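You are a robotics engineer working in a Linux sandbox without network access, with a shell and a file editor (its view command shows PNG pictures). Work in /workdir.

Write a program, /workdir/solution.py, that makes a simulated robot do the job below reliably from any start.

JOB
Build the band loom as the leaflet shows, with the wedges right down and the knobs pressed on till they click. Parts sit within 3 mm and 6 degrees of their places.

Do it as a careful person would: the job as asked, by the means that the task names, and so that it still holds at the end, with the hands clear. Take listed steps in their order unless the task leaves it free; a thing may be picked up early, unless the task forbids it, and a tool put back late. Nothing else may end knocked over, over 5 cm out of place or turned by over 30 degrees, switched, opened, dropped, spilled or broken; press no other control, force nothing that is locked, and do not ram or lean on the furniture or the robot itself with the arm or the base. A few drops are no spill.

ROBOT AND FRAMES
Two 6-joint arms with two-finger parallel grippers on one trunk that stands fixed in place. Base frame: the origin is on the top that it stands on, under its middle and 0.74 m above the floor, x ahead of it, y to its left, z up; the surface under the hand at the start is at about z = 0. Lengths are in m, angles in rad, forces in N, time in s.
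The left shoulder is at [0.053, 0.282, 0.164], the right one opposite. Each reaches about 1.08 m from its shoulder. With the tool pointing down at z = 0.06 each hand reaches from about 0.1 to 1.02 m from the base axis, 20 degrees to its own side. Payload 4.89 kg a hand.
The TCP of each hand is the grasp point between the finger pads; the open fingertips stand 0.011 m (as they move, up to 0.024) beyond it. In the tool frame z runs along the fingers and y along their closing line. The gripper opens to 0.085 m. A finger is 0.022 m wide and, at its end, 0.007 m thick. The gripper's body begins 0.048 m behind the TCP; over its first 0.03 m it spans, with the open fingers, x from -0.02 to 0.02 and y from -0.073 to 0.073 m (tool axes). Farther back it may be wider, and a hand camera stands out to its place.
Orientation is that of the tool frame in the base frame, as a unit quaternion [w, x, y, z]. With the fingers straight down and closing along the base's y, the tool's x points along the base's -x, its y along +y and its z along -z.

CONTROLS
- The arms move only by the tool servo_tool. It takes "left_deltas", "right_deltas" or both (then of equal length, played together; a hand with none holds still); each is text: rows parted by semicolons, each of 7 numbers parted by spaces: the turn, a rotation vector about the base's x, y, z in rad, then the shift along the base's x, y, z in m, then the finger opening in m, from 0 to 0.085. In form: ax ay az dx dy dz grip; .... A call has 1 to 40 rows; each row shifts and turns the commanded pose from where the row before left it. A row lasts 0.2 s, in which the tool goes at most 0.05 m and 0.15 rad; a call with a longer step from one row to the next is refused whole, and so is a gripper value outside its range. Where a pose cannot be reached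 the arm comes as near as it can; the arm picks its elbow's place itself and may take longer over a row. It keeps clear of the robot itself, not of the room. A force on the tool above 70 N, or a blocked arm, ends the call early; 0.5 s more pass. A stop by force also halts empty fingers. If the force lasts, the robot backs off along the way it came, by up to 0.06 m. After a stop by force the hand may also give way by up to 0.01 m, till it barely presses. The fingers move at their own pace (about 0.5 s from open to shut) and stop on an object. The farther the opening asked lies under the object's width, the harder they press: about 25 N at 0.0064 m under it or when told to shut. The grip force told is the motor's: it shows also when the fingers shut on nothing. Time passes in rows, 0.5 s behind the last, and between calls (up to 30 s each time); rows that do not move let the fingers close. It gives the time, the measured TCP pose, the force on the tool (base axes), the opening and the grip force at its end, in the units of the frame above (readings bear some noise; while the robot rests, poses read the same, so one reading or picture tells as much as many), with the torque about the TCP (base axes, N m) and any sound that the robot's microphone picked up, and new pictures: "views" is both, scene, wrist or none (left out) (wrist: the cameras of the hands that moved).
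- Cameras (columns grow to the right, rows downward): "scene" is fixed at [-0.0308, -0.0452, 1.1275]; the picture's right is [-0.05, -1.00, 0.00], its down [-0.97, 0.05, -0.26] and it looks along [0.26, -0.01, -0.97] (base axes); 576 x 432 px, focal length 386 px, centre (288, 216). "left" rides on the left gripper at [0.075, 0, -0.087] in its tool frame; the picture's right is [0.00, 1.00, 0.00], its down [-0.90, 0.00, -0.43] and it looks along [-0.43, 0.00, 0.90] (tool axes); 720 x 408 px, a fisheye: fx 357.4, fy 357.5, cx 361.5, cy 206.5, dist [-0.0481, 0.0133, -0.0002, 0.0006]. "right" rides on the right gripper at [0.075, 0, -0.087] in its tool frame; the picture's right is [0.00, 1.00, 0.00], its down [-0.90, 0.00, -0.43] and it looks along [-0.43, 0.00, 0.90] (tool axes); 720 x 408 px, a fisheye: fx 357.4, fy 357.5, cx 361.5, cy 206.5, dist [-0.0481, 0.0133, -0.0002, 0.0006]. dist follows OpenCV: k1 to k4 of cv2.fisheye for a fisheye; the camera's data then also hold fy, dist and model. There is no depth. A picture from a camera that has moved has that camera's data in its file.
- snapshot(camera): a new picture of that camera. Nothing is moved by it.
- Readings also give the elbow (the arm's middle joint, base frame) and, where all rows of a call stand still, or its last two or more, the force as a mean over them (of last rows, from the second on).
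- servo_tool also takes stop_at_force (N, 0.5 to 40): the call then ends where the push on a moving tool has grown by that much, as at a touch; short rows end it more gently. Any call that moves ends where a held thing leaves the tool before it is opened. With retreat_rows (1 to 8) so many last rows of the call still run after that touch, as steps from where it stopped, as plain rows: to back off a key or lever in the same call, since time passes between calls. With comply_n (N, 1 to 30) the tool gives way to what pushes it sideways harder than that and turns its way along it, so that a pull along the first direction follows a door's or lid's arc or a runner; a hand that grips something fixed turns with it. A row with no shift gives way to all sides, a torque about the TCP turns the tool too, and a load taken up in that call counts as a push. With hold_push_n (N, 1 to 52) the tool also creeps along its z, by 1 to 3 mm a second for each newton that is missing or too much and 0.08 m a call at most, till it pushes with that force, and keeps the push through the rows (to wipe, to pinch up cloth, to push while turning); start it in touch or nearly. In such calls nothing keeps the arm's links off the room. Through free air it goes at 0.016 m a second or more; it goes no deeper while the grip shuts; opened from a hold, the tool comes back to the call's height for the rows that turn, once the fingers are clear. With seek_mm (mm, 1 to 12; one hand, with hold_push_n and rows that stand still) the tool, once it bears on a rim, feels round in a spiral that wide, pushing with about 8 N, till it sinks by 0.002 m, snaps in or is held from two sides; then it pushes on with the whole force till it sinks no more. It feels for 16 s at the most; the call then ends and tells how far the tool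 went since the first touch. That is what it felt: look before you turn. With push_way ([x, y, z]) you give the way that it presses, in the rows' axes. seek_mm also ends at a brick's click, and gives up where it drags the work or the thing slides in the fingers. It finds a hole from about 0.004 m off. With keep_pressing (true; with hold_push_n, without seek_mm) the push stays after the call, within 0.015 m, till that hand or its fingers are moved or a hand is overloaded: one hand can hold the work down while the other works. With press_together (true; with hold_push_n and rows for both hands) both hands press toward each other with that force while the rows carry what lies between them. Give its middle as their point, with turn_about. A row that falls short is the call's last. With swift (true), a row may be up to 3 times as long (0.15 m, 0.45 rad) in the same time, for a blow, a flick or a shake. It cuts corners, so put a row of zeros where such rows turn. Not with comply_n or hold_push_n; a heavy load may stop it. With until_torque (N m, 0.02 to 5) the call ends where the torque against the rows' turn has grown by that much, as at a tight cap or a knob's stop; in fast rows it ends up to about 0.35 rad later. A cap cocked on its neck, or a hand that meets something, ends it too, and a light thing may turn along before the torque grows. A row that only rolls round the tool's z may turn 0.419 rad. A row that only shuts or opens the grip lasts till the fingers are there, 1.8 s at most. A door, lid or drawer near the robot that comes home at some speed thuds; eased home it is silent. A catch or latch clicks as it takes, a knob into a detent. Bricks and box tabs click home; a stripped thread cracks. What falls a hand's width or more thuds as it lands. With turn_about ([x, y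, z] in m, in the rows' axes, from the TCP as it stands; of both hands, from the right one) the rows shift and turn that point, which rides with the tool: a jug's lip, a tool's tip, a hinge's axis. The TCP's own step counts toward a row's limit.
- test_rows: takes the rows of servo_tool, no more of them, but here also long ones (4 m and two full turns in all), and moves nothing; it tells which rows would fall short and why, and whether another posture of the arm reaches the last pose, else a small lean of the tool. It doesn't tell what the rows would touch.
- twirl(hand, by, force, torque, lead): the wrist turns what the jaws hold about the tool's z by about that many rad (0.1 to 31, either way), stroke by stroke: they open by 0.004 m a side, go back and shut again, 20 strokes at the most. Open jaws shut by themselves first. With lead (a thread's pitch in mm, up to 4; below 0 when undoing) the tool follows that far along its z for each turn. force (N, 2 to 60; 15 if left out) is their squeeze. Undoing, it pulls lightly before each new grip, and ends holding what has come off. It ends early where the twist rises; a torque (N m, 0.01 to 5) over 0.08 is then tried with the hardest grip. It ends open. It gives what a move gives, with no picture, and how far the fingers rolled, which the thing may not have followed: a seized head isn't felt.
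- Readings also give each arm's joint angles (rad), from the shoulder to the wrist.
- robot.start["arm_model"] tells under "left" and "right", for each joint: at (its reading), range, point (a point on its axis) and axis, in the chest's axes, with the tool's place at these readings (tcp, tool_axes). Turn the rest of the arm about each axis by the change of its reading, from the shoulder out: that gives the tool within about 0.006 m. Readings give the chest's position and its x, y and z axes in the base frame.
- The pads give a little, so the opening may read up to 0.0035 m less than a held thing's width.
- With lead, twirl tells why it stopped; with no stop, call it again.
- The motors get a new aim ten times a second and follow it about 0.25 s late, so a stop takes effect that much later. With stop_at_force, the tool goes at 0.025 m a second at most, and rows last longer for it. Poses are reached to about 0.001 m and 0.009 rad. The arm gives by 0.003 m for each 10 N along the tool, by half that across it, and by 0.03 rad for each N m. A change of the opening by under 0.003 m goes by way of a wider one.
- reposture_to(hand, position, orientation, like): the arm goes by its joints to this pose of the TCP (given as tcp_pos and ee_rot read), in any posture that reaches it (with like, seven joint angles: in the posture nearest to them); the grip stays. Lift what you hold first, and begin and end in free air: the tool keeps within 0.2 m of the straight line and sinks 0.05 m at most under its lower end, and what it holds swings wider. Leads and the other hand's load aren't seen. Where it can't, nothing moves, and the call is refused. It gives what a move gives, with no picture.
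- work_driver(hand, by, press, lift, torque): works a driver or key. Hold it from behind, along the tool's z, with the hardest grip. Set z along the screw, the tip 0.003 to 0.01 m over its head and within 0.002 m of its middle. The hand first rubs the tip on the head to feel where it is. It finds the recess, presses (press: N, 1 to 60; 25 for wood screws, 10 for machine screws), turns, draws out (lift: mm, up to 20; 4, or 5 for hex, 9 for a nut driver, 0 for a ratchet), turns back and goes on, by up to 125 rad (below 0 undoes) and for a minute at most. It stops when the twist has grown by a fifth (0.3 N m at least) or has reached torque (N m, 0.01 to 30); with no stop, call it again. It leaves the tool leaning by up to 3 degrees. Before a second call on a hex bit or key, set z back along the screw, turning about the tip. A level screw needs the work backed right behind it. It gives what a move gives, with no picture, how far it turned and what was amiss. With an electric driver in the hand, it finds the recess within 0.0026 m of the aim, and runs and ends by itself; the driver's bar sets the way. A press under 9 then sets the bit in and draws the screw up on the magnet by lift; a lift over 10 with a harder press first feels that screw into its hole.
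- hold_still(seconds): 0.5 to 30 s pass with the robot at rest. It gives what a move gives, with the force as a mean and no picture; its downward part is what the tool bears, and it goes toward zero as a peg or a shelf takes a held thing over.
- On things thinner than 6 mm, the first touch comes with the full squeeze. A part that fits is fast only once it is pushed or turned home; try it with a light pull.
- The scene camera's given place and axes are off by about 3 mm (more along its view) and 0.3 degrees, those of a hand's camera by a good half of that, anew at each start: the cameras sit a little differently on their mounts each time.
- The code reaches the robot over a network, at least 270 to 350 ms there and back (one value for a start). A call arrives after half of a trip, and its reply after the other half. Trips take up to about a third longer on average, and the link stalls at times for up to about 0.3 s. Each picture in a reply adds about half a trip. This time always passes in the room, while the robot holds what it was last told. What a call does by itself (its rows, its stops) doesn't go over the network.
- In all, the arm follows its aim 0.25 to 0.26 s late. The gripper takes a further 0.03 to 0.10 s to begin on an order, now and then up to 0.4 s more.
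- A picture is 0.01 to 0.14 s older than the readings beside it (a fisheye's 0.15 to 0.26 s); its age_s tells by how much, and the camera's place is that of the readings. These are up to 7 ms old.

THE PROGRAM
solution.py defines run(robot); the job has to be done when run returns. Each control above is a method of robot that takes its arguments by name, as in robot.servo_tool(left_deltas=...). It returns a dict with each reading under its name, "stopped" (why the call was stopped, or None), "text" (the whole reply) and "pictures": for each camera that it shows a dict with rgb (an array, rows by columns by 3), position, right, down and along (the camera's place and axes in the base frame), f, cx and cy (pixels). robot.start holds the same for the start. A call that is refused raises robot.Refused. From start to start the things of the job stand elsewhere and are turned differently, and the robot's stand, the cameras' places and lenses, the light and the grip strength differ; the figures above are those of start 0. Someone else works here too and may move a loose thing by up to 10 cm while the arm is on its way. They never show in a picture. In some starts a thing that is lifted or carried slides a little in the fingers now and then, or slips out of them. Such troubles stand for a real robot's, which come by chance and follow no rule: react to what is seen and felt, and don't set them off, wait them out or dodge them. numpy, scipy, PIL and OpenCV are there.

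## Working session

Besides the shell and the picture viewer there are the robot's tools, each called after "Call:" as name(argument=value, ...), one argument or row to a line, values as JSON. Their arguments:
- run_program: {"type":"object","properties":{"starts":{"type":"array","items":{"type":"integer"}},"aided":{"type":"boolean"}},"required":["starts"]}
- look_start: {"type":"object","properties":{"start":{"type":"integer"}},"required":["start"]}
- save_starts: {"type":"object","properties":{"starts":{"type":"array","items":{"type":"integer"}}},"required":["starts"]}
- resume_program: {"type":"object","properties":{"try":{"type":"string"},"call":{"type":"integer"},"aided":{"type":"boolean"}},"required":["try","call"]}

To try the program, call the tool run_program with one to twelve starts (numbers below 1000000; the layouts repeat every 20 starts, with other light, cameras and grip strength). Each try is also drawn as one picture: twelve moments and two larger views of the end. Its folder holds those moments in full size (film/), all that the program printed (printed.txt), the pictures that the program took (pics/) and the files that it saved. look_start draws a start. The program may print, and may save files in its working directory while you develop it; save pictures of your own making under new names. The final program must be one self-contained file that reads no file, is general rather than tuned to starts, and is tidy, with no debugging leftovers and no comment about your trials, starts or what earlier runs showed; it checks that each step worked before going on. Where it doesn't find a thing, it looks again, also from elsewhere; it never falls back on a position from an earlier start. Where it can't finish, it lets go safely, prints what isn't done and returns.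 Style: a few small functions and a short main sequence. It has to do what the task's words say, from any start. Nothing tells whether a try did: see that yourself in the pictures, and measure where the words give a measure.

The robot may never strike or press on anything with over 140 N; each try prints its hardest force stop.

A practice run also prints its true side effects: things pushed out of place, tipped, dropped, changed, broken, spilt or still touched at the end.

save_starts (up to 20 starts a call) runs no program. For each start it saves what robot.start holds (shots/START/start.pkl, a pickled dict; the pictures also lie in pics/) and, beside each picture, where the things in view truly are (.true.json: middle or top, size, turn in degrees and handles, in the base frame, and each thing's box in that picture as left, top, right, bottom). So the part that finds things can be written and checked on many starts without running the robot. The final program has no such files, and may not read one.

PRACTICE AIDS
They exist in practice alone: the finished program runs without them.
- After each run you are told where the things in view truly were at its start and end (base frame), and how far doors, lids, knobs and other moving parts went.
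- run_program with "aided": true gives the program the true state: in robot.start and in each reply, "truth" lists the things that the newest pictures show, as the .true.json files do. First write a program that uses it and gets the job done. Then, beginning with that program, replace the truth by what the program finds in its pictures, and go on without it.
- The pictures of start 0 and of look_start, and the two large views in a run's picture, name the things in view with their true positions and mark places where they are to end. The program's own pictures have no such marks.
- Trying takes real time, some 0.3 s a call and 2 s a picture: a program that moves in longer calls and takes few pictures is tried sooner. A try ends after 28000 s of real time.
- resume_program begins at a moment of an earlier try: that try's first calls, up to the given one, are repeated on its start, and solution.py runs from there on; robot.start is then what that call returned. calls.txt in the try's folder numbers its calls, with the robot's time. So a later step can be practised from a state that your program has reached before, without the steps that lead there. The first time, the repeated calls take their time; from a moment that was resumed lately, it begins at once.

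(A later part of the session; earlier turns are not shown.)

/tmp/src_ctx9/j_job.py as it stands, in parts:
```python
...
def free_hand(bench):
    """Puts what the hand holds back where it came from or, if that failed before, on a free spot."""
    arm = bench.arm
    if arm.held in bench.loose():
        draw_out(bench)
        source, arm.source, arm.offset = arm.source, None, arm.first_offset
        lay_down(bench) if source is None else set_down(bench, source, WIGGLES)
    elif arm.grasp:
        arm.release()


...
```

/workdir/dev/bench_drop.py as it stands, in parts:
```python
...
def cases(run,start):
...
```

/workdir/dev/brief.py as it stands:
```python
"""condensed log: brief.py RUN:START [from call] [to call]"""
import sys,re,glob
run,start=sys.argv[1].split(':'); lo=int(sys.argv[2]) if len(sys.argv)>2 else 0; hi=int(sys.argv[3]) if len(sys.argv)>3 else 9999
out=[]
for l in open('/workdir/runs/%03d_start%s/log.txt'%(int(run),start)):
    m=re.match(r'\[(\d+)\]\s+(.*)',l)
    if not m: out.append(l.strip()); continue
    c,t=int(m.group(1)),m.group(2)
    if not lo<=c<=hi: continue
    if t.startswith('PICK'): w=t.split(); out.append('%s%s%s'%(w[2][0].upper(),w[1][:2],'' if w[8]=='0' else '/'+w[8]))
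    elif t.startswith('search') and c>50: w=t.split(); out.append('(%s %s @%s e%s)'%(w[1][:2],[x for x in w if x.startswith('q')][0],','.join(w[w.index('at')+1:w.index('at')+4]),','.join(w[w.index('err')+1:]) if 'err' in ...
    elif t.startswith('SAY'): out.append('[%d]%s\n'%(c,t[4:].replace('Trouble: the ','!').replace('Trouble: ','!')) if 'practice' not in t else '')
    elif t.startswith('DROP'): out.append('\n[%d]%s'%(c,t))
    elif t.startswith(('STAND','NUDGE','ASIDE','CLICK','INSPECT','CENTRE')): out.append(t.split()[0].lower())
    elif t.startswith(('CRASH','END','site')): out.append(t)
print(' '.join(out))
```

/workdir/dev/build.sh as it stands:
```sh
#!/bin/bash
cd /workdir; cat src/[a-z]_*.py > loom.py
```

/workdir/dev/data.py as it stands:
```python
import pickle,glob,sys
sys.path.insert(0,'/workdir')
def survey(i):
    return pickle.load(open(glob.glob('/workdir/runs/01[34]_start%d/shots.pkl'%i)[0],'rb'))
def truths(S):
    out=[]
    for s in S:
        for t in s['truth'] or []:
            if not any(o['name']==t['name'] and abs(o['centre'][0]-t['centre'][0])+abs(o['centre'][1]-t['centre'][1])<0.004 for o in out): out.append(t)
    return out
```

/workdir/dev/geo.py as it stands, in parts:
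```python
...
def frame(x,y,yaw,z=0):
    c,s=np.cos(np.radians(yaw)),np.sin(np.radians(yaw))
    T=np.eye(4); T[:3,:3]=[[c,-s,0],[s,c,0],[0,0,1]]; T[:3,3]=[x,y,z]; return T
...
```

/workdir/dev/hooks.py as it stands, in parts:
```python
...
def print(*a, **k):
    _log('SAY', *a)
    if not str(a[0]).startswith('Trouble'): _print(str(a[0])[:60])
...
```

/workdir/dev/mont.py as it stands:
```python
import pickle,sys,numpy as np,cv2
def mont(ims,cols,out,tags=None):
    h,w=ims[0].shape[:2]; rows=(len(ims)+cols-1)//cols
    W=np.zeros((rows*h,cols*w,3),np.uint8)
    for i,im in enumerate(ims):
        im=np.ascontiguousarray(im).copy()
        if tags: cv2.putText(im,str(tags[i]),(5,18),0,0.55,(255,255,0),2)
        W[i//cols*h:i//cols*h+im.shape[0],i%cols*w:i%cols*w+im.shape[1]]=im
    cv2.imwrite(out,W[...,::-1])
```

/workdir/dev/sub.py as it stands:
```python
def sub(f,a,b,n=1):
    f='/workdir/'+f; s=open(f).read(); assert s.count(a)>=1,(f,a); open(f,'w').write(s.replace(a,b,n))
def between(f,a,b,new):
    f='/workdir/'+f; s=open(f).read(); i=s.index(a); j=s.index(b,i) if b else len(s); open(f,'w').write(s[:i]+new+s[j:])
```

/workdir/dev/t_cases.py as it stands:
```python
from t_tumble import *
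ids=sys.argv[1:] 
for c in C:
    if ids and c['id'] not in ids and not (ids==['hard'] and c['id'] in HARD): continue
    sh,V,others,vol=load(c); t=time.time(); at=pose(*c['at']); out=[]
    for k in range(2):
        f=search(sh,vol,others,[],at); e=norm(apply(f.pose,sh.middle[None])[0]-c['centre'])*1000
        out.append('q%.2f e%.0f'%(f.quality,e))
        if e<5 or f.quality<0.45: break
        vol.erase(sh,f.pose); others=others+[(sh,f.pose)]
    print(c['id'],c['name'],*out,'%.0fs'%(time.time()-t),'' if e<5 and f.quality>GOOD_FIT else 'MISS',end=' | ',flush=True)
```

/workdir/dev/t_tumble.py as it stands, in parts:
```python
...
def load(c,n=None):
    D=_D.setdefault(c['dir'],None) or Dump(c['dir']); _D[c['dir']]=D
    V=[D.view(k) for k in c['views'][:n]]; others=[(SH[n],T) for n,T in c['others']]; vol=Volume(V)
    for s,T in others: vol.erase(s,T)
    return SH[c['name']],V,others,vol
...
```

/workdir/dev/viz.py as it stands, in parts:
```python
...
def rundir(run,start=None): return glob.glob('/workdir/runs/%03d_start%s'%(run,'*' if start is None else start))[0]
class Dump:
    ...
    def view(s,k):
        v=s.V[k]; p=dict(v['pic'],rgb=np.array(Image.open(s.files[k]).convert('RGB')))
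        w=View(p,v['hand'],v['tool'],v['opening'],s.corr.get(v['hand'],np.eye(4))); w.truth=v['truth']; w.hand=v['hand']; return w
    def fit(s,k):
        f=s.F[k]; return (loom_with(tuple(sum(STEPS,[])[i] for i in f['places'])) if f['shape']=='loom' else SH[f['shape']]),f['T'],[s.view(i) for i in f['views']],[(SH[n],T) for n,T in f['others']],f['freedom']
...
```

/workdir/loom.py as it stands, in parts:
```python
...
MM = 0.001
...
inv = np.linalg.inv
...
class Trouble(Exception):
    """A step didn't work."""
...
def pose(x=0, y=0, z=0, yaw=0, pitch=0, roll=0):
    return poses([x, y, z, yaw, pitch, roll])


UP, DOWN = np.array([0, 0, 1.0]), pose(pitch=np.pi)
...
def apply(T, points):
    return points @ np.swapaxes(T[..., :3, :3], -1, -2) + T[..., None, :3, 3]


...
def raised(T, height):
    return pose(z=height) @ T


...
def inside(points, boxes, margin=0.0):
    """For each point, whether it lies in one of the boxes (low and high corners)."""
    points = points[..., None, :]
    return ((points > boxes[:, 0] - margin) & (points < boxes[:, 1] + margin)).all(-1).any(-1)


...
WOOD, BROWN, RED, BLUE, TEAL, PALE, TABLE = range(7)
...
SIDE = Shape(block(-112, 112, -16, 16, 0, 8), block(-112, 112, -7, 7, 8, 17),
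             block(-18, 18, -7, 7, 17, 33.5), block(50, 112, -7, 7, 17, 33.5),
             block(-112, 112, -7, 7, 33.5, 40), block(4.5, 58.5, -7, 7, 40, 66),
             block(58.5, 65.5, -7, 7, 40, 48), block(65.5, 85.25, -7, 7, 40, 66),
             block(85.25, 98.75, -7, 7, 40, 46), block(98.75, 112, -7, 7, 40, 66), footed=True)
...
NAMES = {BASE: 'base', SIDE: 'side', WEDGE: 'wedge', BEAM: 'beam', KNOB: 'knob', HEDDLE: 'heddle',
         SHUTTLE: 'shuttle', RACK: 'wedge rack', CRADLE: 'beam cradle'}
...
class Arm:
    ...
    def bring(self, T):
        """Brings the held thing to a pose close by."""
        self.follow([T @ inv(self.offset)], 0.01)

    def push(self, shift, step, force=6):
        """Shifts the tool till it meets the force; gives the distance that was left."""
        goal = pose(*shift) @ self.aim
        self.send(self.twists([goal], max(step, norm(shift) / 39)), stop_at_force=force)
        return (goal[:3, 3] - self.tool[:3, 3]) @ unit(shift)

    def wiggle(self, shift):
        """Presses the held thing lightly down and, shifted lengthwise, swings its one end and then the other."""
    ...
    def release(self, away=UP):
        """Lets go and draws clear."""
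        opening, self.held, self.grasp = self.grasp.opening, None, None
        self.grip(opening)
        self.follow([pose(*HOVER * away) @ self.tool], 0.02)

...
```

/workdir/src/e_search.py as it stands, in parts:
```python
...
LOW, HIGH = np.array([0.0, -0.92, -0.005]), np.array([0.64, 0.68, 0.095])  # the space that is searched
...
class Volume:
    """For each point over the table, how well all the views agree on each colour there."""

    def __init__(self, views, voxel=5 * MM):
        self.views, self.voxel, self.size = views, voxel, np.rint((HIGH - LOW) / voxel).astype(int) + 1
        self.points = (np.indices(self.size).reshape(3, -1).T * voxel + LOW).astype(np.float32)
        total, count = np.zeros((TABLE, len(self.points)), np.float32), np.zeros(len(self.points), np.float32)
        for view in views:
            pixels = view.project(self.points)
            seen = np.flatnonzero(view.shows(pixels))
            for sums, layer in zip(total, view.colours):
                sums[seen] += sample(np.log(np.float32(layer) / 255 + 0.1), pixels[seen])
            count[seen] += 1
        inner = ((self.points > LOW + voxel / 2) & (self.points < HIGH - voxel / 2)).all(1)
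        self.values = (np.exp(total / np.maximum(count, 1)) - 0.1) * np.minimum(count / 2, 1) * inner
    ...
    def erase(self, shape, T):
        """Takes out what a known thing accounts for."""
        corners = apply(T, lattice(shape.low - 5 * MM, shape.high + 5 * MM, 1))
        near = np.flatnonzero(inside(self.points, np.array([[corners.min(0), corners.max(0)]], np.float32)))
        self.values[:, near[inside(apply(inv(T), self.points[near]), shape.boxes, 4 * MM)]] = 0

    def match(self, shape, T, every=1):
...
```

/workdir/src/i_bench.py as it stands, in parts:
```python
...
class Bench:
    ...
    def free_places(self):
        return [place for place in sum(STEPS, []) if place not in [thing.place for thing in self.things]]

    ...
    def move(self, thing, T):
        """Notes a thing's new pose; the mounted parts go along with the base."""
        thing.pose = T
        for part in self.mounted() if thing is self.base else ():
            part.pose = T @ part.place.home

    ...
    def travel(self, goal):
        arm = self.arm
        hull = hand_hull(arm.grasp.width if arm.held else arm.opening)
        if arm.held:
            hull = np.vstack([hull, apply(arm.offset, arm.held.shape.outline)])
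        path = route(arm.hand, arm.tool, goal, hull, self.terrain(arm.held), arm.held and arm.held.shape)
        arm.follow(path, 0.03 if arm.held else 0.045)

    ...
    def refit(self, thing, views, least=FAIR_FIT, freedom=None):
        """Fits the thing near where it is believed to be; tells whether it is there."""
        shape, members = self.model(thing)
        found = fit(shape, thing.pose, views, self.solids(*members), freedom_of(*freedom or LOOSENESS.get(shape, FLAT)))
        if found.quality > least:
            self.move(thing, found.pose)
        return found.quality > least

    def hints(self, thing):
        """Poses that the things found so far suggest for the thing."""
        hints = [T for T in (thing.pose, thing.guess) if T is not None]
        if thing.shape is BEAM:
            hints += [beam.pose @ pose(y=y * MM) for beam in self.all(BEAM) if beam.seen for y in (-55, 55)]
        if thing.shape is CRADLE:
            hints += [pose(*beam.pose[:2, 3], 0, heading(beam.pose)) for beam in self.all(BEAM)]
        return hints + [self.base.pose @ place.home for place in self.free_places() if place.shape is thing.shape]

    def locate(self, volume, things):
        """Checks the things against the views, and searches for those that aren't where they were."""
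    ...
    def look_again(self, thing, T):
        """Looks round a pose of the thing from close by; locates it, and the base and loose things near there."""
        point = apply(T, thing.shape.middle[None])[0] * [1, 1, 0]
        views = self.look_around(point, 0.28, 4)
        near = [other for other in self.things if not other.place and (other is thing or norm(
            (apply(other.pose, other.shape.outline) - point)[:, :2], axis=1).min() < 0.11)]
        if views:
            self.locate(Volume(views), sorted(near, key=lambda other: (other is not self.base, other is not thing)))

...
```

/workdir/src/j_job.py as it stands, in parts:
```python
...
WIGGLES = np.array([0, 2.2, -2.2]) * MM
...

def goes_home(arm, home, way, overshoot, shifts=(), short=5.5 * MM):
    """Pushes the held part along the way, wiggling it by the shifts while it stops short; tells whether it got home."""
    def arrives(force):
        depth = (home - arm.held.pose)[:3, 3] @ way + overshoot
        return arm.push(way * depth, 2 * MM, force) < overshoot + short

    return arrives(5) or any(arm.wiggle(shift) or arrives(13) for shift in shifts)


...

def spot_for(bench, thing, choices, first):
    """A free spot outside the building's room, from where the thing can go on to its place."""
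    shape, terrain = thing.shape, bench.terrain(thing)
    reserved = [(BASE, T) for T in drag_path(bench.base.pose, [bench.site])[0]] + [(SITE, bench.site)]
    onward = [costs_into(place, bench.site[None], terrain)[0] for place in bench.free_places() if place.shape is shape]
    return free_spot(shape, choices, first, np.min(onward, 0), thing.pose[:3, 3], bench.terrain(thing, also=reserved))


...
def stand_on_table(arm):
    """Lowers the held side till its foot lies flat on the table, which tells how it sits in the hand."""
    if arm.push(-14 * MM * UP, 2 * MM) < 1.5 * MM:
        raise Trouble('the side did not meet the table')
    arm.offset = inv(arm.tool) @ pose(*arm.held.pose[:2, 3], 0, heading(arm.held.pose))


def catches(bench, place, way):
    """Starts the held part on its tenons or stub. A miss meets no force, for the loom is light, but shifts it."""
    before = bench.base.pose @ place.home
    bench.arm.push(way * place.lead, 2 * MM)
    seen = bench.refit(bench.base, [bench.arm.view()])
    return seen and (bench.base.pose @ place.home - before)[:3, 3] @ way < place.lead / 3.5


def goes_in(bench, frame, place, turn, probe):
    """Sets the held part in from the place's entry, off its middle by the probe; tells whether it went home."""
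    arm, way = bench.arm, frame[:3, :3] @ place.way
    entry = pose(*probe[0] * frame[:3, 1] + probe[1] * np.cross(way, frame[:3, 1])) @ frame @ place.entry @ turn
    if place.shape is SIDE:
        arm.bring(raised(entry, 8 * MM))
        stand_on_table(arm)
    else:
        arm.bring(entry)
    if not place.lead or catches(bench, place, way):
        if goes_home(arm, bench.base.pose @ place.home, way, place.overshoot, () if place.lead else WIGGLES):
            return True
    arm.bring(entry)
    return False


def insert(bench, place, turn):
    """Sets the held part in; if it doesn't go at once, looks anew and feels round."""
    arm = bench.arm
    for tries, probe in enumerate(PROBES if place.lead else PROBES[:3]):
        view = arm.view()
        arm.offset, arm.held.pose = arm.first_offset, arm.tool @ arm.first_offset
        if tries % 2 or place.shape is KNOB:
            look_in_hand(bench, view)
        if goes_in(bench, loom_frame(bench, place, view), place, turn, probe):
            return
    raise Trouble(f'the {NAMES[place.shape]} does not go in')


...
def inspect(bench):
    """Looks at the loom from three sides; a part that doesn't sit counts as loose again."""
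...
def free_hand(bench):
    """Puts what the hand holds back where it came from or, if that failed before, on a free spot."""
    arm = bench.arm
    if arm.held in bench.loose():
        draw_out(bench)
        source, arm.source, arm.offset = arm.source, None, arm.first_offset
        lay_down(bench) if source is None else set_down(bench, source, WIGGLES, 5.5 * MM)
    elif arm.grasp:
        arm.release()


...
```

```bash
cd /workdir; cat dev/t_tumble.py | head -40; python dev/brief.py 29:128; grep -n "" runs/029_start128/log.txt | sed -n '/\[13[0-9]\]/,/\[200\]/p' | cut -d: -f2- | cut -c1-150 | head -90
```

```text
from viz import *
import time
C=pickle.load(open('/workdir/dev/cases.pkl','rb')); _D={}
def load(c,n=None):
    D=_D.setdefault(c['dir'],None) or Dump(c['dir']); _D[c['dir']]=D
    V=[D.view(k) for k in c['views'][:n]]; others=[(SH[n],T) for n,T in c['others']]; vol=Volume(V)
    for s,T in others: vol.erase(s,T)
    return SH[c['name']],V,others,vol
def case(i): return next(c for c in C if c['id']==i)
HARD=['28:110:58','28:110:385','28:119:354','28:101:353','28:103:232']
if __name__=='__main__':
    ims=[]; R={}
    for i in HARD:
        c=case(i); sh,V,others,vol=load(c); t=time.time()
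        n=np.c_[np.zeros((20000,3)),Rotation.random(20000,RANDOM).as_euler('ZYX')]; n[:,:3]=c['centre']-apply(poses(n),sh.middle[None])[:,0]+RANDOM.normal(size=(20000,3))*0.002
        n=distinct(n[np.argsort(-vol.match(sh,poses(n)))],sh,15*MM,40)
        F=[fit(sh,T,V,others,freedom_of([6]*3,[4]*3,lever=T[:3,3]-apply(T,sh.middle[None])[0])) for T in poses(n)]
        F=sorted(F,key=lambda f:-f.quality)[:5]; F=[fit(sh,f.pose,V,others,freedom_of([2]*3,[2]*3)) for f in F]; f=max(F,key=lambda f:f.quality); R[i]=f.pose
        cand=vol.proposals(sh,None,8)
        print(i,c['name'],'q %.2f n %d/%d'%(f.quality,f.count,len(sh.edges)),'match %.2f'%vol.match(sh,f.pose[None])[0],'err',((apply(f.pose,sh.middle[None])[0]-c['centre'])*1000).round(),'up',f.pose[2,:3].round(2),'| decoys',vol.match(sh,cand).round(2),(norm(apply(cand,sh.middle[None])[:,0]-c['centre'],axis=1)*1000).round())
        ims+=[draw(v,[(sh,f.pose)]+others,[0],1,(400,300)) for v in V]
    save(ims,3); pickle.dump(R,open('/workdir/dev/refs.pkl','wb'))
site 17 42 29 aside Rkn/45 Rba Rsi/20 Rsi/20 Rwe [111]!wedge does not sit in its place.
 (we q0.24 @299,-123,10 e0,-1,-22) (we q0.40 @231,7,6 e-1,15,-0) aside Rwe/43 [132]!fingers met something on their way to the wedge.
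 (we q0.58 @298,-119,31 e0,0,-1) Rwe/4 Rwe Rwe Rwe Rbe/20 Rbe/20 Rkn click Rkn/44 click Rhe [264]!heddle slipped out of the hand.
 (he q0.51 @305,67,8 e0,2,0) Rhe Rsh inspect centre Rkn/20 centre Rsh inspect [331]The loom is built.
 END t=1196 cpu=245
[130]     fit#31 take wedge v42 q0.36 n67 d 1.0 0.2 -0.0 / 0.6 0.1 1.1 err -2 16 -0
[132]       ! stopped in row 9 (right hand): the force on the tool changed []
[132]     push 40 left 4.9 f -0.6 0.3 -0.1
[132] SAY Trouble: the fingers met something on their way to the wedge.
[133]     grip 28 -> 28.2
[142]     fit#32 locate wedge v45,46,44,43 q0.72 n136 d 0.1 -0.3 -0.0 / -0.9 0.1 4.9 err -0 1 -0
[142]     fit#33 locate wedge v45,46,43,44 q0.63 n195 d 1.1 0.6 -0.0 / -0.1 -0.2 -0.3 err 1 2 -0
[142]     fit#34 locate wedge rack v46,43,45,44 q0.72 n628 d 0.1 -0.1 -0.0 / 0.0 0.0 0.1 err 1 2 -0
[142]     fit#35 locate heddle v46,43,44,45 q0.49 n1070 d 0.5 0.8 0.0 / 0.0 0.0 -0.3 err 0 2 0
[142]   search wedge q0.58 n147 at 298 -119 31 err 0 0 -1
[142]   seat wedge False 0.3 -1.3 20.9 / 7.1
[142] PICK wedge right at 298 -119 31 lean 4 cost 2.1 t=531 cpu=196
[144]     fit#36 take wedge v47 q0.61 n79 d 0.3 0.8 -0.0 / -0.6 0.9 5.5 err 0 1 -1
[146]     push 40 left -0.8 f -0.2 0.0 0.2
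[147]     grip 0 -> 8.0
[149]   insert -84 34 10
[150]     fit#37 loom_f loom v48 q0.54 n755 d 3.3 0.2 0.0 / 0.0 0.0 0.0 err 0 2 0
[151]     bring 1.9 0.5 0.8 -0.0 -0.2 0.6
[152]       ! stopped in row 14 (right hand): the force on the tool change []
[152]     push 27 left 1.9 f 0.3 0.5 1.0
[153]     grip 28 -> 28.0
[155]     fit#38 mount loom v49 q0.55 n846 d 0.2 0.1 0.0 / 0.0 0.0 -0.1 err 0 1 0
[155]     fit#39 sits wedge v49 q0.69 n46 d -0.3 0.7 -0.0 / -0.2 -0.1 -0.1 err -0 2 -0
[155]   seat wedge True -0.3 0.7 -0.0 / 0.2
[155] PICK wedge right at 234 -9 6 lean 0 cost 1.9 t=596 cpu=200
[157]     fit#40 take wedge v50 q0.71 n57 d 0.3 0.6 0.0 / 0.4 0.1 0.3 err 0 1 -0
[159]     push 40 left 0.1 f 0.1 -0.5 0.1
[160]     grip 0 -> 8.0
[161]   insert -84 -34 10
[162]     fit#41 loom_f loom v51 q0.53 n708 d -0.1 -0.1 0.0 / 0.0 0.0 0.2 err 0 2 0
[163]     bring 0.0 -0.0 -2.0 -0.5 0.3 0.0
[164]       ! stopped in row 14 (right hand): the force on the tool change []
[164]     push 28 left 2.7 f 0.4 -1.3 0.4
[165]     grip 28 -> 28.0
[167]     fit#42 mount loom v52 q0.60 n888 d -0.2 0.0 0.0 / 0.0 0.0 -0.0 err 0 2 0
[167]     fit#43 sits wedge v52 q0.64 n51 d 0.5 0.7 0.1 / -0.1 0.1 -0.0 err 0 2 0
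[167]   seat wedge True 0.5 0.7 0.1 / 0.1
[167] PICK wedge right at 384 -0 6 lean 0 cost 1.8 t=632 cpu=203
[169]     fit#44 take wedge v53 q0.70 n57 d -0.1 0.1 0.0 / 0.3 0.0 -3.9 err 1 1 -0
[171]     push 40 left 0.8 f -0.3 0.2 -0.5
[172]     grip 0 -> 8.0
[173]   insert 84 34 10
[174]     fit#45 loom_f loom v54 q0.58 n816 d -0.5 -0.1 -0.0 / 0.0 0.0 -0.2 err -0 2 0
[175]     bring -0.5 1.9 -2.0 -0.2 0.1 0.2
[176]       ! stopped in row 14 (right hand): the force on the tool change []
[176]     push 28 left 5.8 f 0.0 0.6 1.9
[177]     grip 28 -> 28.1
[179]     fit#46 mount loom v55 q0.65 n917 d -0.6 0.3 0.0 / 0.0 0.0 0.3 err -0 2 0
[179]     fit#47 sits wedge v55 q0.74 n39 d 0.1 0.3 0.0 / -0.0 0.0 0.0 err 1 2 0
[179]   seat wedge True 0.1 0.3 0.0 / 0.0
[179] PICK wedge right at 334 -2 6 lean 0 cost 2.5 t=669 cpu=206
[181]     fit#48 take wedge v56 q0.76 n57 d 0.0 0.4 0.0 / 0.0 -0.1 -0.3 err 1 1 -0
[183]     push 40 left 0.6 f 0.2 -0.5 0.6
[184]     grip 0 -> 7.9
[185]   insert 84 -34 10
[186]     fit#49 loom_f loom v57 q0.63 n778 d -0.1 -0.3 0.0 / 0.0 0.0 -0.0 err -0 2 0
[187]     bring 3.9 1.0 -2.5 0.0 0.6 -0.5
[188]       ! stopped in row 15 (right hand): the force on the tool change []
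[188]     push 28 left 3.1 f -0.3 0.3 2.1
[189]     grip 28 -> 27.9
[191]     fit#50 mount loom v58 q0.66 n952 d -0.3 0.0 -0.0 / 0.0 0.0 -0.1 err 0 2 0
[191]     fit#51 sits wedge v58 q0.58 n53 d 0.4 0.3 0.2 / 0.3 0.1 -0.0 err 1 2 0
[191]   seat wedge True 0.4 0.3 0.2 / 0.3
[191] PICK beam right at 317 -480 20 lean 20 cost 4.5 t=707 cpu=209
[193]     fit#52 take beam v59 q0.53 n176 d -0.4 -0.1 0.0 / 0.0 0.0 -0.2 err 1 1 1
[195]     push 40 left -0.7 f 0.4 -0.8 -0.4
[196]     grip 0 -> 21.5
[197]   insert 0 92 52
[198]     fit#53 loom_f loom v60 q0.66 n635 d 0.2 0.3 -0.0 / 0.0 0.0 -0.1 err 1 2 0
[198]     fit#54 notch side v60 q0.54 n40 d 0.1 0.3 0.0 / 0.0 0.0 -0.1 err 1 2 -0
[198]     fit#55 notch side v60 q0.71 n251 d 0.2 0.0 0.0 / 0.0 0.0 -0.0 err 1 1 -0
[199]     bring 0.6 -5.0 1.1 -1.0 -0.4 0.1
[200]       ! stopped in row 15 (right hand): the force on the tool change []
```

```bash
cd /workdir; cat > dev/t_catch.py <<'E'
from viz import *
out=[]
for d in sorted(sum([glob.glob('/workdir/runs/%03d_*'%r) for r in (28,29)],[])):
    if not os.path.exists(d+'/dump.pkl'): continue
    D=Dump(d)
    for k,f in enumerate(D.F):
        if f['who']!='catche': continue
        sh,T,V,O,fr=D.fit(k); tool=D.V[f['views'][0]]['tool']
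        n=len(f['places']); side=n<2; lead=(14 if side else 9)*MM
        way=-T[:3,0]*np.sign((inv(T)@tool)[0,3])
        a=fit(sh,T,V,O,fr); b=fit(sh,pose(*way*lead/2)@T,V,O,fr)
        tr=[np.array(t['centre']) for t in V[0].truth if t['name']=='loom base']
        g=lambda P:(P-T)[:3,3]@way*1000
        t=(tr[0]-T[:3,3])@way*1000 if tr else np.nan
        out.append([side,t,g(a.pose),g(b.pose),a.quality,b.quality])
        if abs(g(a.pose)-g(b.pose))>0.7 or t>3: print(os.path.basename(d),k,np.round(out[-1],2))
out=np.array(out); print(len(out))
for s in (1,0): o=out[out[:,0]==s]; print(s,np.nanmedian(o,0).round(2),np.percentile(o[:,3],[5,50,90,95]).round(1))
E
OMP_NUM_THREADS=1 timeout 570 python dev/t_catch.py 2>&1 | tail -30
```

```text
0
Traceback (most recent call last):
  File "/workdir/dev/t_catch.py", line 18, in <module>
    for s in (1,0): o=out[out[:,0]==s]; print(s,np.nanmedian(o,0).round(2),np.percentile(o[:,3],[5,50,90,95]).round(1))
                          ~~~^^^^^
IndexError: too many indices for array: array is 1-dimensional, but 2 were indexed
```

```bash
cd /workdir; sed -i "s/f\['who'\]!='catche'/not f['who'].startswith('catche')/" dev/t_catch.py; grep -h "fit#" runs/029_start128/log.txt | awk '{print $3}' | sort | uniq -c; OMP_NUM_THREADS=1 timeout 570 python dev/t_catch.py 2>&1 | tail -30;  sed -n '/^\[84\]/,/^\[130\]/p' runs/029_start128/log.txt | cut -c1-140
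```

```text
      5 catche
      2 click_
      1 drag
      3 hand
      2 inspec
     16 locate
     14 loom_f
     13 mount
     12 notch
     37 sits
     19 take
028_start101 13 [ 1.    0.11 -0.19  1.17  0.62  0.51]
028_start101 90 [ 0.   -0.19  1.01  1.92  0.57  0.58]
029_start137 11 [1.   8.49 7.84 7.91 0.68 0.68]
029_start137 14 [ 1.    8.75 -1.3   8.08  0.41  0.7 ]
67
1 [ 1.   -0.18  0.03  0.07  0.6   0.6 ] [-0.2  0.1  0.7  1.5]
0 [ 0.   -0.19 -0.01  0.03  0.47  0.48] [-0.3  0.   0.4  0.6]
[84]       ! stopped in row 6 (right hand): the force on the tool changed []
[84]     push 14 left 5.8 f 0.2 0.1 0.6
[85]     push 14 left -0.3 f -0.1 -0.9 1.6
[86]     fit#17 catche loom v27 q0.67 n429 d -0.0 -0.1 0.0 / 0.0 0.0 0.2 err 0 1 0
[86]     catches True
[87]       ! stopped in row 3 (right hand): the force on the tool changed []
[87]     push 30 left 27.9 f 0.4 0.0 -0.8
[88]     bring -0.5 1.9 -2.0 0.6 0.1 0.1
[89]     fit#18 hand side v28 q0.53 n125 d 0.1 0.2 0.2 / -0.3 0.0 -0.1 err 1 1 0
[89]     fit#19 loom_f loom v28 q0.66 n423 d 0.2 -0.2 0.0 / 0.0 0.0 0.0 err 0 1 0
[90]     bring 2.4 -2.3 2.9 0.7 0.9 0.2
[91]       ! stopped in row 6 (right hand): the force on the tool changed []
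[91]     push 14 left 6.1 f 1.1 0.1 -0.5
[92]     push 14 left 0.5 f 0.3 -0.9 -1.7
[93]     fit#20 catche loom v29 q0.66 n423 d -0.1 -0.0 0.0 / 0.0 0.0 0.1 err -0 1 0
[93]     catches True
[94]       ! stopped in row 15 (right hand): the force on the tool change []
[94]     push 31 left 5.7 f 1.3 -1.2 0.3
[95]     grip 36 -> 35.8
[97]     fit#21 mount loom v30 q0.65 n523 d -0.2 -0.3 -0.0 / 0.0 0.0 0.1 err -0 2 0
[97]     fit#22 sits side v30 q0.69 n173 d -0.1 2.7 -0.1 / -0.3 -0.2 -0.2 err 0 1 -0
[97]   seat side True -0.1 2.7 -0.1 / 0.4
[97] PICK wedge right at 284 -5 6 lean 0 cost 1.7 t=302 cpu=123
[99]     fit#23 take wedge v31 q0.75 n57 d 0.4 -0.4 -0.0 / 0.1 0.2 0.3 err 0 2 -0
[101]     push 40 left 0.5 f 0.1 0.1 0.4
[102]     grip 0 -> 7.9
[103]   insert -84 34 10
[104]     fit#24 loom_f loom v32 q0.38 n758 d -2.7 0.2 0.0 / 0.0 0.0 -0.0 err -1 4 0
[105]     bring -1.0 3.9 -4.2 -0.2 -0.1 -0.4
[106]       ! stopped in row 4 (right hand): the force on the tool changed []
[106]     push 28 left 25.0 f 0.2 -0.8 1.7
[107]     wiggle 0.0 -> z 31.4 f -0.2 0.0 4.5
[108]     push 24 left 4.4 f -0.5 0.1 16.1
[109]     grip 28 -> 28.2
[111]     fit#25 mount loom v33 q0.47 n847 d 3.2 0.1 0.0 / 0.0 0.0 -0.1 err 0 2 0
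[111]     fit#26 sits wedge v33 q0.27 n48 d -0.2 3.2 -0.0 / -0.5 -0.0 0.0 err -1 1 -22
[111] SAY Trouble: the wedge does not sit in its place.
[119]     fit#27 locate loom v36,37,35,34 q0.44 n3491 d 0.6 -0.1 0.0 / 0.0 0.0 0.1 err 0 1 0
[119]     fit#28 locate wedge rack v35,37,34,36 q0.81 n466 d 0.4 0.6 0.0 / 0.0 0.0 -0.3 err 1 2 0
[119]   search wedge q0.24 n136 at 299 -123 10 err 0 -1 -22
[128]     fit#29 locate loom v40,41,39,38 q0.42 n3062 d -3.8 -0.1 0.0 / 0.0 0.0 -0.1 err -2 4 0
[128]     fit#30 locate wedge rack v39,38,41,40 q0.81 n456 d -0.1 -0.1 0.0 / 0.0 0.0 -0.1 err 1 2 0
[128]   search wedge q0.40 n94 at 231 7 6 err -1 15 -0
[128] ASIDE wedge
[128] PICK wedge right at 231 7 6 lean 43 cost 11.4 t=453 cpu=173
[130]     fit#31 take wedge v42 q0.36 n67 d 1.0 0.2 -0.0 / 0.6 0.1 1.1 err -2 16 -0
```

```bash
cd /workdir; for d in runs/02[5-9]_*; do grep -A12 "catches True" $d/log.txt | grep -E "push (3[0-9]|2[5-9]) |seat side" | awk -v d=$d '{ if ($2=="push") printf "%s:", $5; else printf "%s ", $6 }'; echo -n "| "; done; echo
```

```text
0.5:-0.6:| 26.3:-0.7:0.9:| | | 0.7:1.1:| 20.6:-0.1:-0.1:| | -0.7:-0.0:| 1.6:25.7:0.5:| | -0.2:-0.1 -0.3:-0.7 | 1.1:-4.3 -4.1 0.7:0.3 -0.0:-0.9 | 26.2:1.2:-0.8 -0.2:0.4 | -0.1:0.4 -0.2:-0.3 | | -0.2:0.7 0.3:0.9 | -0.1:0.1 0.6:-0.4 | 0.8:-1.0 -1.0:-0.9 | 7.0:6.2 6.3 -1.1:-0.2 0.5:0.7 | -0.5:0.0 1.6:1.2 | -1.1:0.1 1.5:-0.6 | 9.5:-1.3:0.5 0.6:-0.6 | 2.7:0.9 -0.7:0.6 | 0.2:0.3 36.3:28.5:0.6:-0.5 | -0.5:-0.1 -0.7:0.7 | -0.5:0.1 1.2:-1.0 | 1.1:0.1 27.9:5.7:2.7 | 0.5:0.5 -0.6:-0.9 | 10.1:1.4:-0.2 2.1:-0.5 | 0.7:0.1 18.1:-0.2:-0.8 | | -0.6:23.6:1.3:-0.3 0.3:1.0 | 0.3:0.2 0.2:-1.1 | -1.4:0.5 5.6:2.7 | 
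```

```bash
cd /workdir; cp -r src /tmp/src_ctx10; cat > /tmp/e1.py <<'E'
import sys; sys.path.insert(0,'/workdir/dev')
from sub import *
J='j_job.py'
import inspect; print(inspect.getsource(sub)); print(inspect.getsource(between))
E
python /tmp/e1.py; grep -n "Volume(" src/*.py dev/*.py | cut -c1-120; grep -n "LOW\|HIGH" src/*.py | cut -c1-140; cat dev/bench_drop.py | head -40
```

```text
def sub(f,a,b,n=1):
    f='/workdir/'+f; s=open(f).read(); assert s.count(a)>=1,(f,a); open(f,'w').write(s.replace(a,b,n))

def between(f,a,b,new):
    f='/workdir/'+f; s=open(f).read(); i=s.index(a); j=s.index(b,i) if b else len(s); open(f,'w').write(s[:i]+new+s[j:])

src/i_bench.py:176:            self.locate(Volume(views), sorted(near, key=lambda other: (other is not self.base, other 
src/i_bench.py:190:            return search(BASE, Volume(sum(views.values(), []), 8 * MM), [])
src/i_bench.py:220:        volume = Volume(sum(views.values(), []))
src/j_job.py:385:        bench.locate(Volume(sum(bench.survey(0.03).values(), [])), [bench.base] + bench.loose())
dev/t_find.py:11:    t=time.time(); f=search(BASE,[(0,0,0)],Volume(V,8*MM),[])
dev/t_find.py:14:    vol=Volume(V); t1=time.time()-t; known=[(BASE,B)]; out=['B %.1f'%(norm(B[:3,3]-of(tt,BASE)[0][:3,3]
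dev/t_survey.py:12:    f=search(BASE,Volume(high,8*MM),[]); out='%d:%d base q%.2f'%(run,start,f.quality)
dev/t_survey.py:14:    f=f if f.quality>GOOD_FIT else search(BASE,Volume(V,8*MM),[]); out+=' q%.2f'%f.quality
dev/t_survey.py:17:    vol=Volume(V); b.find_rack(vol); Q={}; s0=loom.search
dev/t_tumble.py:6:    V=[D.view(k) for k in c['views'][:n]]; others=[(SH[n],T) for n,T in c['others']]; vol=Volume(V)
src/e_search.py:3:LOW, HIGH = np.array([0.0, -0.92, -0.005]), np.array([0.64, 0.68, 0.095])  # the space that is searched
src/e_search.py:13:        self.views, self.voxel, self.size = views, voxel, np.rint((HIGH - LOW) / voxel).astype(int) + 1
src/e_search.py:14:        self.points = (np.indices(self.size).reshape(3, -1).T * voxel + LOW).astype(np.float32)
src/e_search.py:22:        inner = ((self.points > LOW + voxel / 2) & (self.points < HIGH - voxel / 2)).all(1)
src/e_search.py:32:        scaled = ((T[:, :3] - np.c_[np.zeros((3, 3)), LOW - self.voxel / 2]) / self.voxel).astype(np.float32)
"""collects look_again view sets after drops -> /workdir/dev/cases.pkl"""
from viz import *
import re
TN={BASE:'loom base',SIDE:'loom side',WEDGE:'loom wedge',BEAM:'loom beam',KNOB:'beam knob',HEDDLE:'heddle',SHUTTLE:'stick shuttle',RACK:'wedge holder',CRADLE:'beam holder'}
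def cases(run,start):
    d=rundir(run,start); D=Dump(d); L=open(d+'/log.txt').read().split('\n'); out=[]; last=None
    for k,l in enumerate(L):
        m=re.match(r'\[(\d+)\] (DROP (\w+) share \S+ at (\S+) (\S+) (\S+)|SAY Trouble: the (\w+) slipped)',l)
        if not m: continue
        call=int(m.group(1)); name=m.group(3) or m.group(7); ks=[j for j,v in enumerate(D.V) if v['call']>call][:3]
        if len(ks)<3: continue
        # others: from the first fit on these views, or the next fit
        f=next((f for f in D.F if max(f['views'])>=ks[0]),None); g=[f for f in D.F if max(f['views'])<ks[0] and f['who']=='take'][-1]
        others=list(g['others'])
        at=np.mean([D.V[j]['pic']['position']+0.28*np.array(D.V[j]['pic']['along']) for j in ks],0)
        T=[np.array(t['centre']) for j in ks for t in D.V[j]['truth'] or [] if t['name']==TN[SH[name]]]
        O=[apply(P,SH[n].middle[None])[0] for n,P in others if n==name]
        T=[c for c in T if all(norm(c-o)>0.012 for o in O)]
        if not T: continue
        out.append(dict(id='%d:%d:%d'%(run,start,call),name=name,dir=d,views=ks,others=others,at=at,centre=min(T,key=lambda c:norm(c-at))))
    return out
if __name__=='__main__':
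    C=pickle.load(open('/workdir/dev/cases.pkl','rb')) if os.path.exists('/workdir/dev/cases.pkl') else []
    for d in sorted(glob.glob('/workdir/runs/%03d_*'%int(sys.argv[1]))):
        for c in cases(int(sys.argv[1]),int(d.split('start')[1])):
            if c['id'] not in [o['id'] for o in C]: C.append(c); print(c['id'],c['name'],(c['centre']*1000).round(),'%.0f'%(norm((c['centre']-c['at'])[:2])*1000))
    pickle.dump(C,open('/workdir/dev/cases.pkl','wb'))
```

```bash
cd /workdir; cat > /tmp/e1.py <<'E'
import sys; sys.path.insert(0,'/workdir/dev')
from sub import *
J='src/j_job.py'; S='src/e_search.py'; B='src/i_bench.py'
between(J,'def goes_home(','def spot_for(','''def short_of(arm, home, way, force, overshoot=3 * MM):
    """Pushes the held part along the way till it meets the force; gives the distance by which it is short of home."""
    depth = (home - arm.held.pose)[:3, 3] @ way + overshoot
    return arm.push(way * depth, 2 * MM, force) - overshoot


def sinks_home(arm, home, shifts):
    """Lowers the held part, wiggled by the shifts while it stops short, and allows for a slide in the fingers."""
    short = short_of(arm, home, -UP, 5)
    for shift in shifts:
        if short > 5.5 * MM:
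            arm.wiggle(shift)
            short = short_of(arm, home, -UP, 9)
    return short < 11 * MM


def set_down(bench, T, shifts=()):
    """Carries the held thing to T, lowers it till it touches and lets go."""
    arm, thing = bench.arm, bench.arm.held
    bench.travel(raised(T @ inv(arm.offset), 28 * MM))
    if not sinks_home(arm, T, shifts):
        raise Trouble(f'the {NAMES[thing.shape]} met something on its way down')
    arm.release()
    thing.pose = T


''')
between(J,'def catches(','def insert(','''def catches(bench, place, way):
    """Starts the held part on its tenons or stub. A miss meets no force, for the loom is light, but shifts it."""
    before = bench.base.pose
    bench.arm.push(way * place.lead, 2 * MM)
    bench.move(bench.base, pose(*way * place.lead / 2) @ before)
    seen = bench.refit(bench.base, [bench.arm.view()])
    return seen and ((bench.base.pose - before) @ place.home)[:3, 3] @ way < place.lead / 3.5


def slides_home(bench, place, way):
    """Slides the held part on to its tenons or stub, harder if it sticks at the very end."""
    if not catches(bench, place, way):
        return False
    short = short_of(bench.arm, bench.base.pose @ place.home, way, 5, place.overshoot)
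    if 1 * MM < short < 9 * MM:
        short = short_of(bench.arm, bench.base.pose @ place.home, way, 8, place.overshoot)
    return short < 2 * MM


def goes_in(bench, frame, place, turn, probe):
    """Sets the held part in from the place's entry, off its middle by the probe; tells whether it went home."""
    arm, way = bench.arm, frame[:3, :3] @ place.way
    entry = pose(*probe[0] * frame[:3, 1] + probe[1] * np.cross(way, frame[:3, 1])) @ frame @ place.entry @ turn
    if place.shape is SIDE:
        arm.bring(raised(entry, 8 * MM))
        stand_on_table(arm)
    else:
        arm.bring(entry)
    if slides_home(bench, place, way) if place.lead else sinks_home(arm, frame @ place.home, WIGGLES):
        return True
    arm.bring(entry)
    return False


''')
sub(J,'set_down(bench, source, WIGGLES, 5.5 * MM)','set_down(bench, source, WIGGLES)')
sub(S,"LOW, HIGH = np.array([0.0, -0.92, -0.005]), np.array([0.64, 0.68, 0.095])  # the space that is searched",
 "TABLE_TOP = np.array([[0.0, -0.92, -0.005], [0.64, 0.68, 0.095]])  # the spaces that are searched\nNEARBY = np.array([[-0.28, -0.28, -0.005], [0.28, 0.28, 0.135]])")
sub(S,'''"""For each point over the table, how well all the views agree on each colour there."""

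    def __init__(self, views, voxel=5 * MM):
        self.views, self.voxel, self.size = views, voxel, np.rint((HIGH - LOW) / voxel).astype(int) + 1
        self.points = (np.indices(self.size).reshape(3, -1).T * voxel + LOW).astype(np.float32)
''','''"""For each point of a space over the table, how well all the views agree on each colour there."""

    def __init__(self, views, space=TABLE_TOP, voxel=5 * MM):
        low, high = space
        self.views, self.voxel, self.low, self.size = views, voxel, low, np.rint((high - low) / voxel).astype(int) + 1
        self.points = (np.indices(self.size).reshape(3, -1).T * voxel + low).astype(np.float32)
''')
sub(S,"((self.points > LOW + voxel / 2) & (self.points < HIGH - voxel / 2))","((self.points > low + voxel / 2) & (self.points < high - voxel / 2))")
sub(S,"np.c_[np.zeros((3, 3)), LOW - self.voxel / 2]","np.c_[np.zeros((3, 3)), self.low - self.voxel / 2]")
sub(S,'''        self.values[:, near[inside(apply(inv(T), self.points[near]), shape.boxes, 4 * MM)]] = 0
''','''        points = apply(inv(T), self.points[near])
        self.values[:, near[inside(points, shape.boxes)]] = 0
        self.values[np.ix_([WOOD, BROWN, PALE, *shape.core], near[inside(points, shape.boxes, 4 * MM)])] = 0
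''')
sub(B,"self.locate(Volume(views), sorted(near, key=lambda other: (other is not self.base, other is not thing)))",
 "near.sort(key=lambda other: (other is not self.base, other is not thing))\n            self.locate(Volume(views, point + NEARBY), near)")
sub(B,"Volume(sum(views.values(), []), 8 * MM)","Volume(sum(views.values(), []), voxel=8 * MM)")
sub(B,"        return hints + [self.base.pose @ place.home for place in self.free_places() if place.shape is thing.shape]",
"""        return hints + [self.base.pose @ pose(*-out * place.way) @ place.home for place in self.free_places()
                        if place.shape is thing.shape for out in (0, 21 * MM)]""")
E
python /tmp/e1.py; bash dev/build.sh; sed -i 's/Volume(high,8\*MM)/Volume(high,voxel=8*MM)/; s/Volume(V,8\*MM)/Volume(V,voxel=8*MM)/' dev/t_survey.py
sed -i "s/vol=Volume(V)$/vol=Volume(V,c['at']*[1,1,0]+NEARBY)/" dev/t_tumble.py
python - <<'E'
import sys; sys.path.insert(0,'/workdir/dev')
from viz import *
C=pickle.load(open('/workdir/dev/cases.pkl','rb')); d=rundir(29,128); D=Dump(d)
g=D.F[23]
for i,ks in (('29:128:111',[34,35,36,37]),('29:128:119',[38,39,40,41])):
    if i not in [c['id'] for c in C]: C.append(dict(id=i,name='wedge',dir=d,views=ks,others=list(g['others']),at=np.array([0.299,-0.123,0]),centre=np.array([0.298,-0.119,0.071])))
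print([(n,(T[:3,3]*1000).round()) for n,T in g['others']][:20])
pickle.dump(C,open('/workdir/dev/cases.pkl','wb'))
E
OMP_NUM_THREADS=1 timeout 570 python dev/t_cases.py 29:128:111 29:128:119
```

```text
[('base', array([ 312., -213.,    0.])), ('knob', array([ 437., -133.,    8.])), ('knob', array([461.,  32.,  19.])), ('shuttle', array([ 455., -660.,    0.])), ('wedge', array([234.,  -8.,   6.])), ('wedge', array([333.,  -3.,   6.])), ('wedge', array([384.,  -0.,   6.])), ('side', array([ 276., -150.,    0.])), ('side', array([ 348., -276.,    0.])), ('wedge rack', array([307.,  33.,   0.])), ('heddle', array([305.,  66.,   8.])), ('beam', array([ 314., -535.,   20.])), ('beam', array([ 317., -480.,   20.])), ('beam cradle', array([ 314., -533.,    0.]))]
29:128:111 wedge q0.68 e3 17s  | 29:128:119 wedge q0.57 e3 17s  | 
```

```bash
cd /workdir; ids=$(python -c "
import pickle; C=pickle.load(open('dev/cases.pkl','rb')); print(' '.join(c['id'] for c in C[:33]))"); A=$(echo $ids | cut -d' ' -f1-16); B=$(echo $ids | cut -d' ' -f17-); (OMP_NUM_THREADS=1 timeout 570 python dev/t_cases.py $A > o1.txt 2>&1 &  OMP_NUM_THREADS=1 timeout 570 python dev/t_cases.py $B > o2.txt 2>&1; wait); cat o1.txt; echo; cat o2.txt
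```

```text
28:101:58 side q0.65 e1 2s  | 28:101:94 side q0.64 e1 3s  | 28:101:171 wedge q0.63 e164 q0.58 e331 3s MISS | 28:101:234 beam q0.53 e2 3s  | 28:101:272 knob q0.68 e1 2s  | 28:101:287 knob q0.62 e1 2s  | 28:101:353 heddle q0.56 e1 26s  | 28:103:76 side q0.57 e1 2s  | 28:103:133 wedge q0.55 e1 1s  | 28:103:193 beam q0.52 e2 3s  | 28:103:232 knob q0.37 e4 14s MISS | 28:104:58 side q0.56 e2 2s  | 28:104:115 wedge q0.64 e0 2s  | 28:104:257 beam q0.32 e993 28s MISS | 28:110:58 side q0.50 e1 25s  | 28:110:215 wedge q0.61 e1 1s  | 
28:110:276 beam q0.54 e2 27s  | 28:110:319 knob q0.56 e1 2s  | 28:110:385 heddle q0.46 e1 32s  | 28:112:58 side q0.55 e1 3s  | 28:112:114 wedge q0.63 e2 1s  | 28:112:183 beam q0.57 e2 4s  | 28:112:228 knob q0.58 e2 2s  | 28:112:294 heddle q0.47 e1 27s  | 28:112:321 shuttle q0.58 e2 2s  | 28:119:67 side q0.61 e1 2s  | 28:119:140 wedge q0.62 e1 2s  | 28:119:212 beam q0.56 e1 2s  | 28:119:260 knob q0.69 e1 14s  | 28:119:307 knob q0.57 e1 2s  | 28:119:354 heddle q0.56 e1 24s  | 27:92:126 wedge q0.67 e0 2s  | 27:97:140 wedge q0.70 e2 1s  | 
```

```bash
cd /workdir; bash dev/mk.sh; cat dev/mk.sh; python -c "import solution"
```

```text
#!/bin/bash
cd /workdir; bash dev/build.sh; cat loom.py dev/hooks.py > solution.py; python3 -m py_compile solution.py
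```

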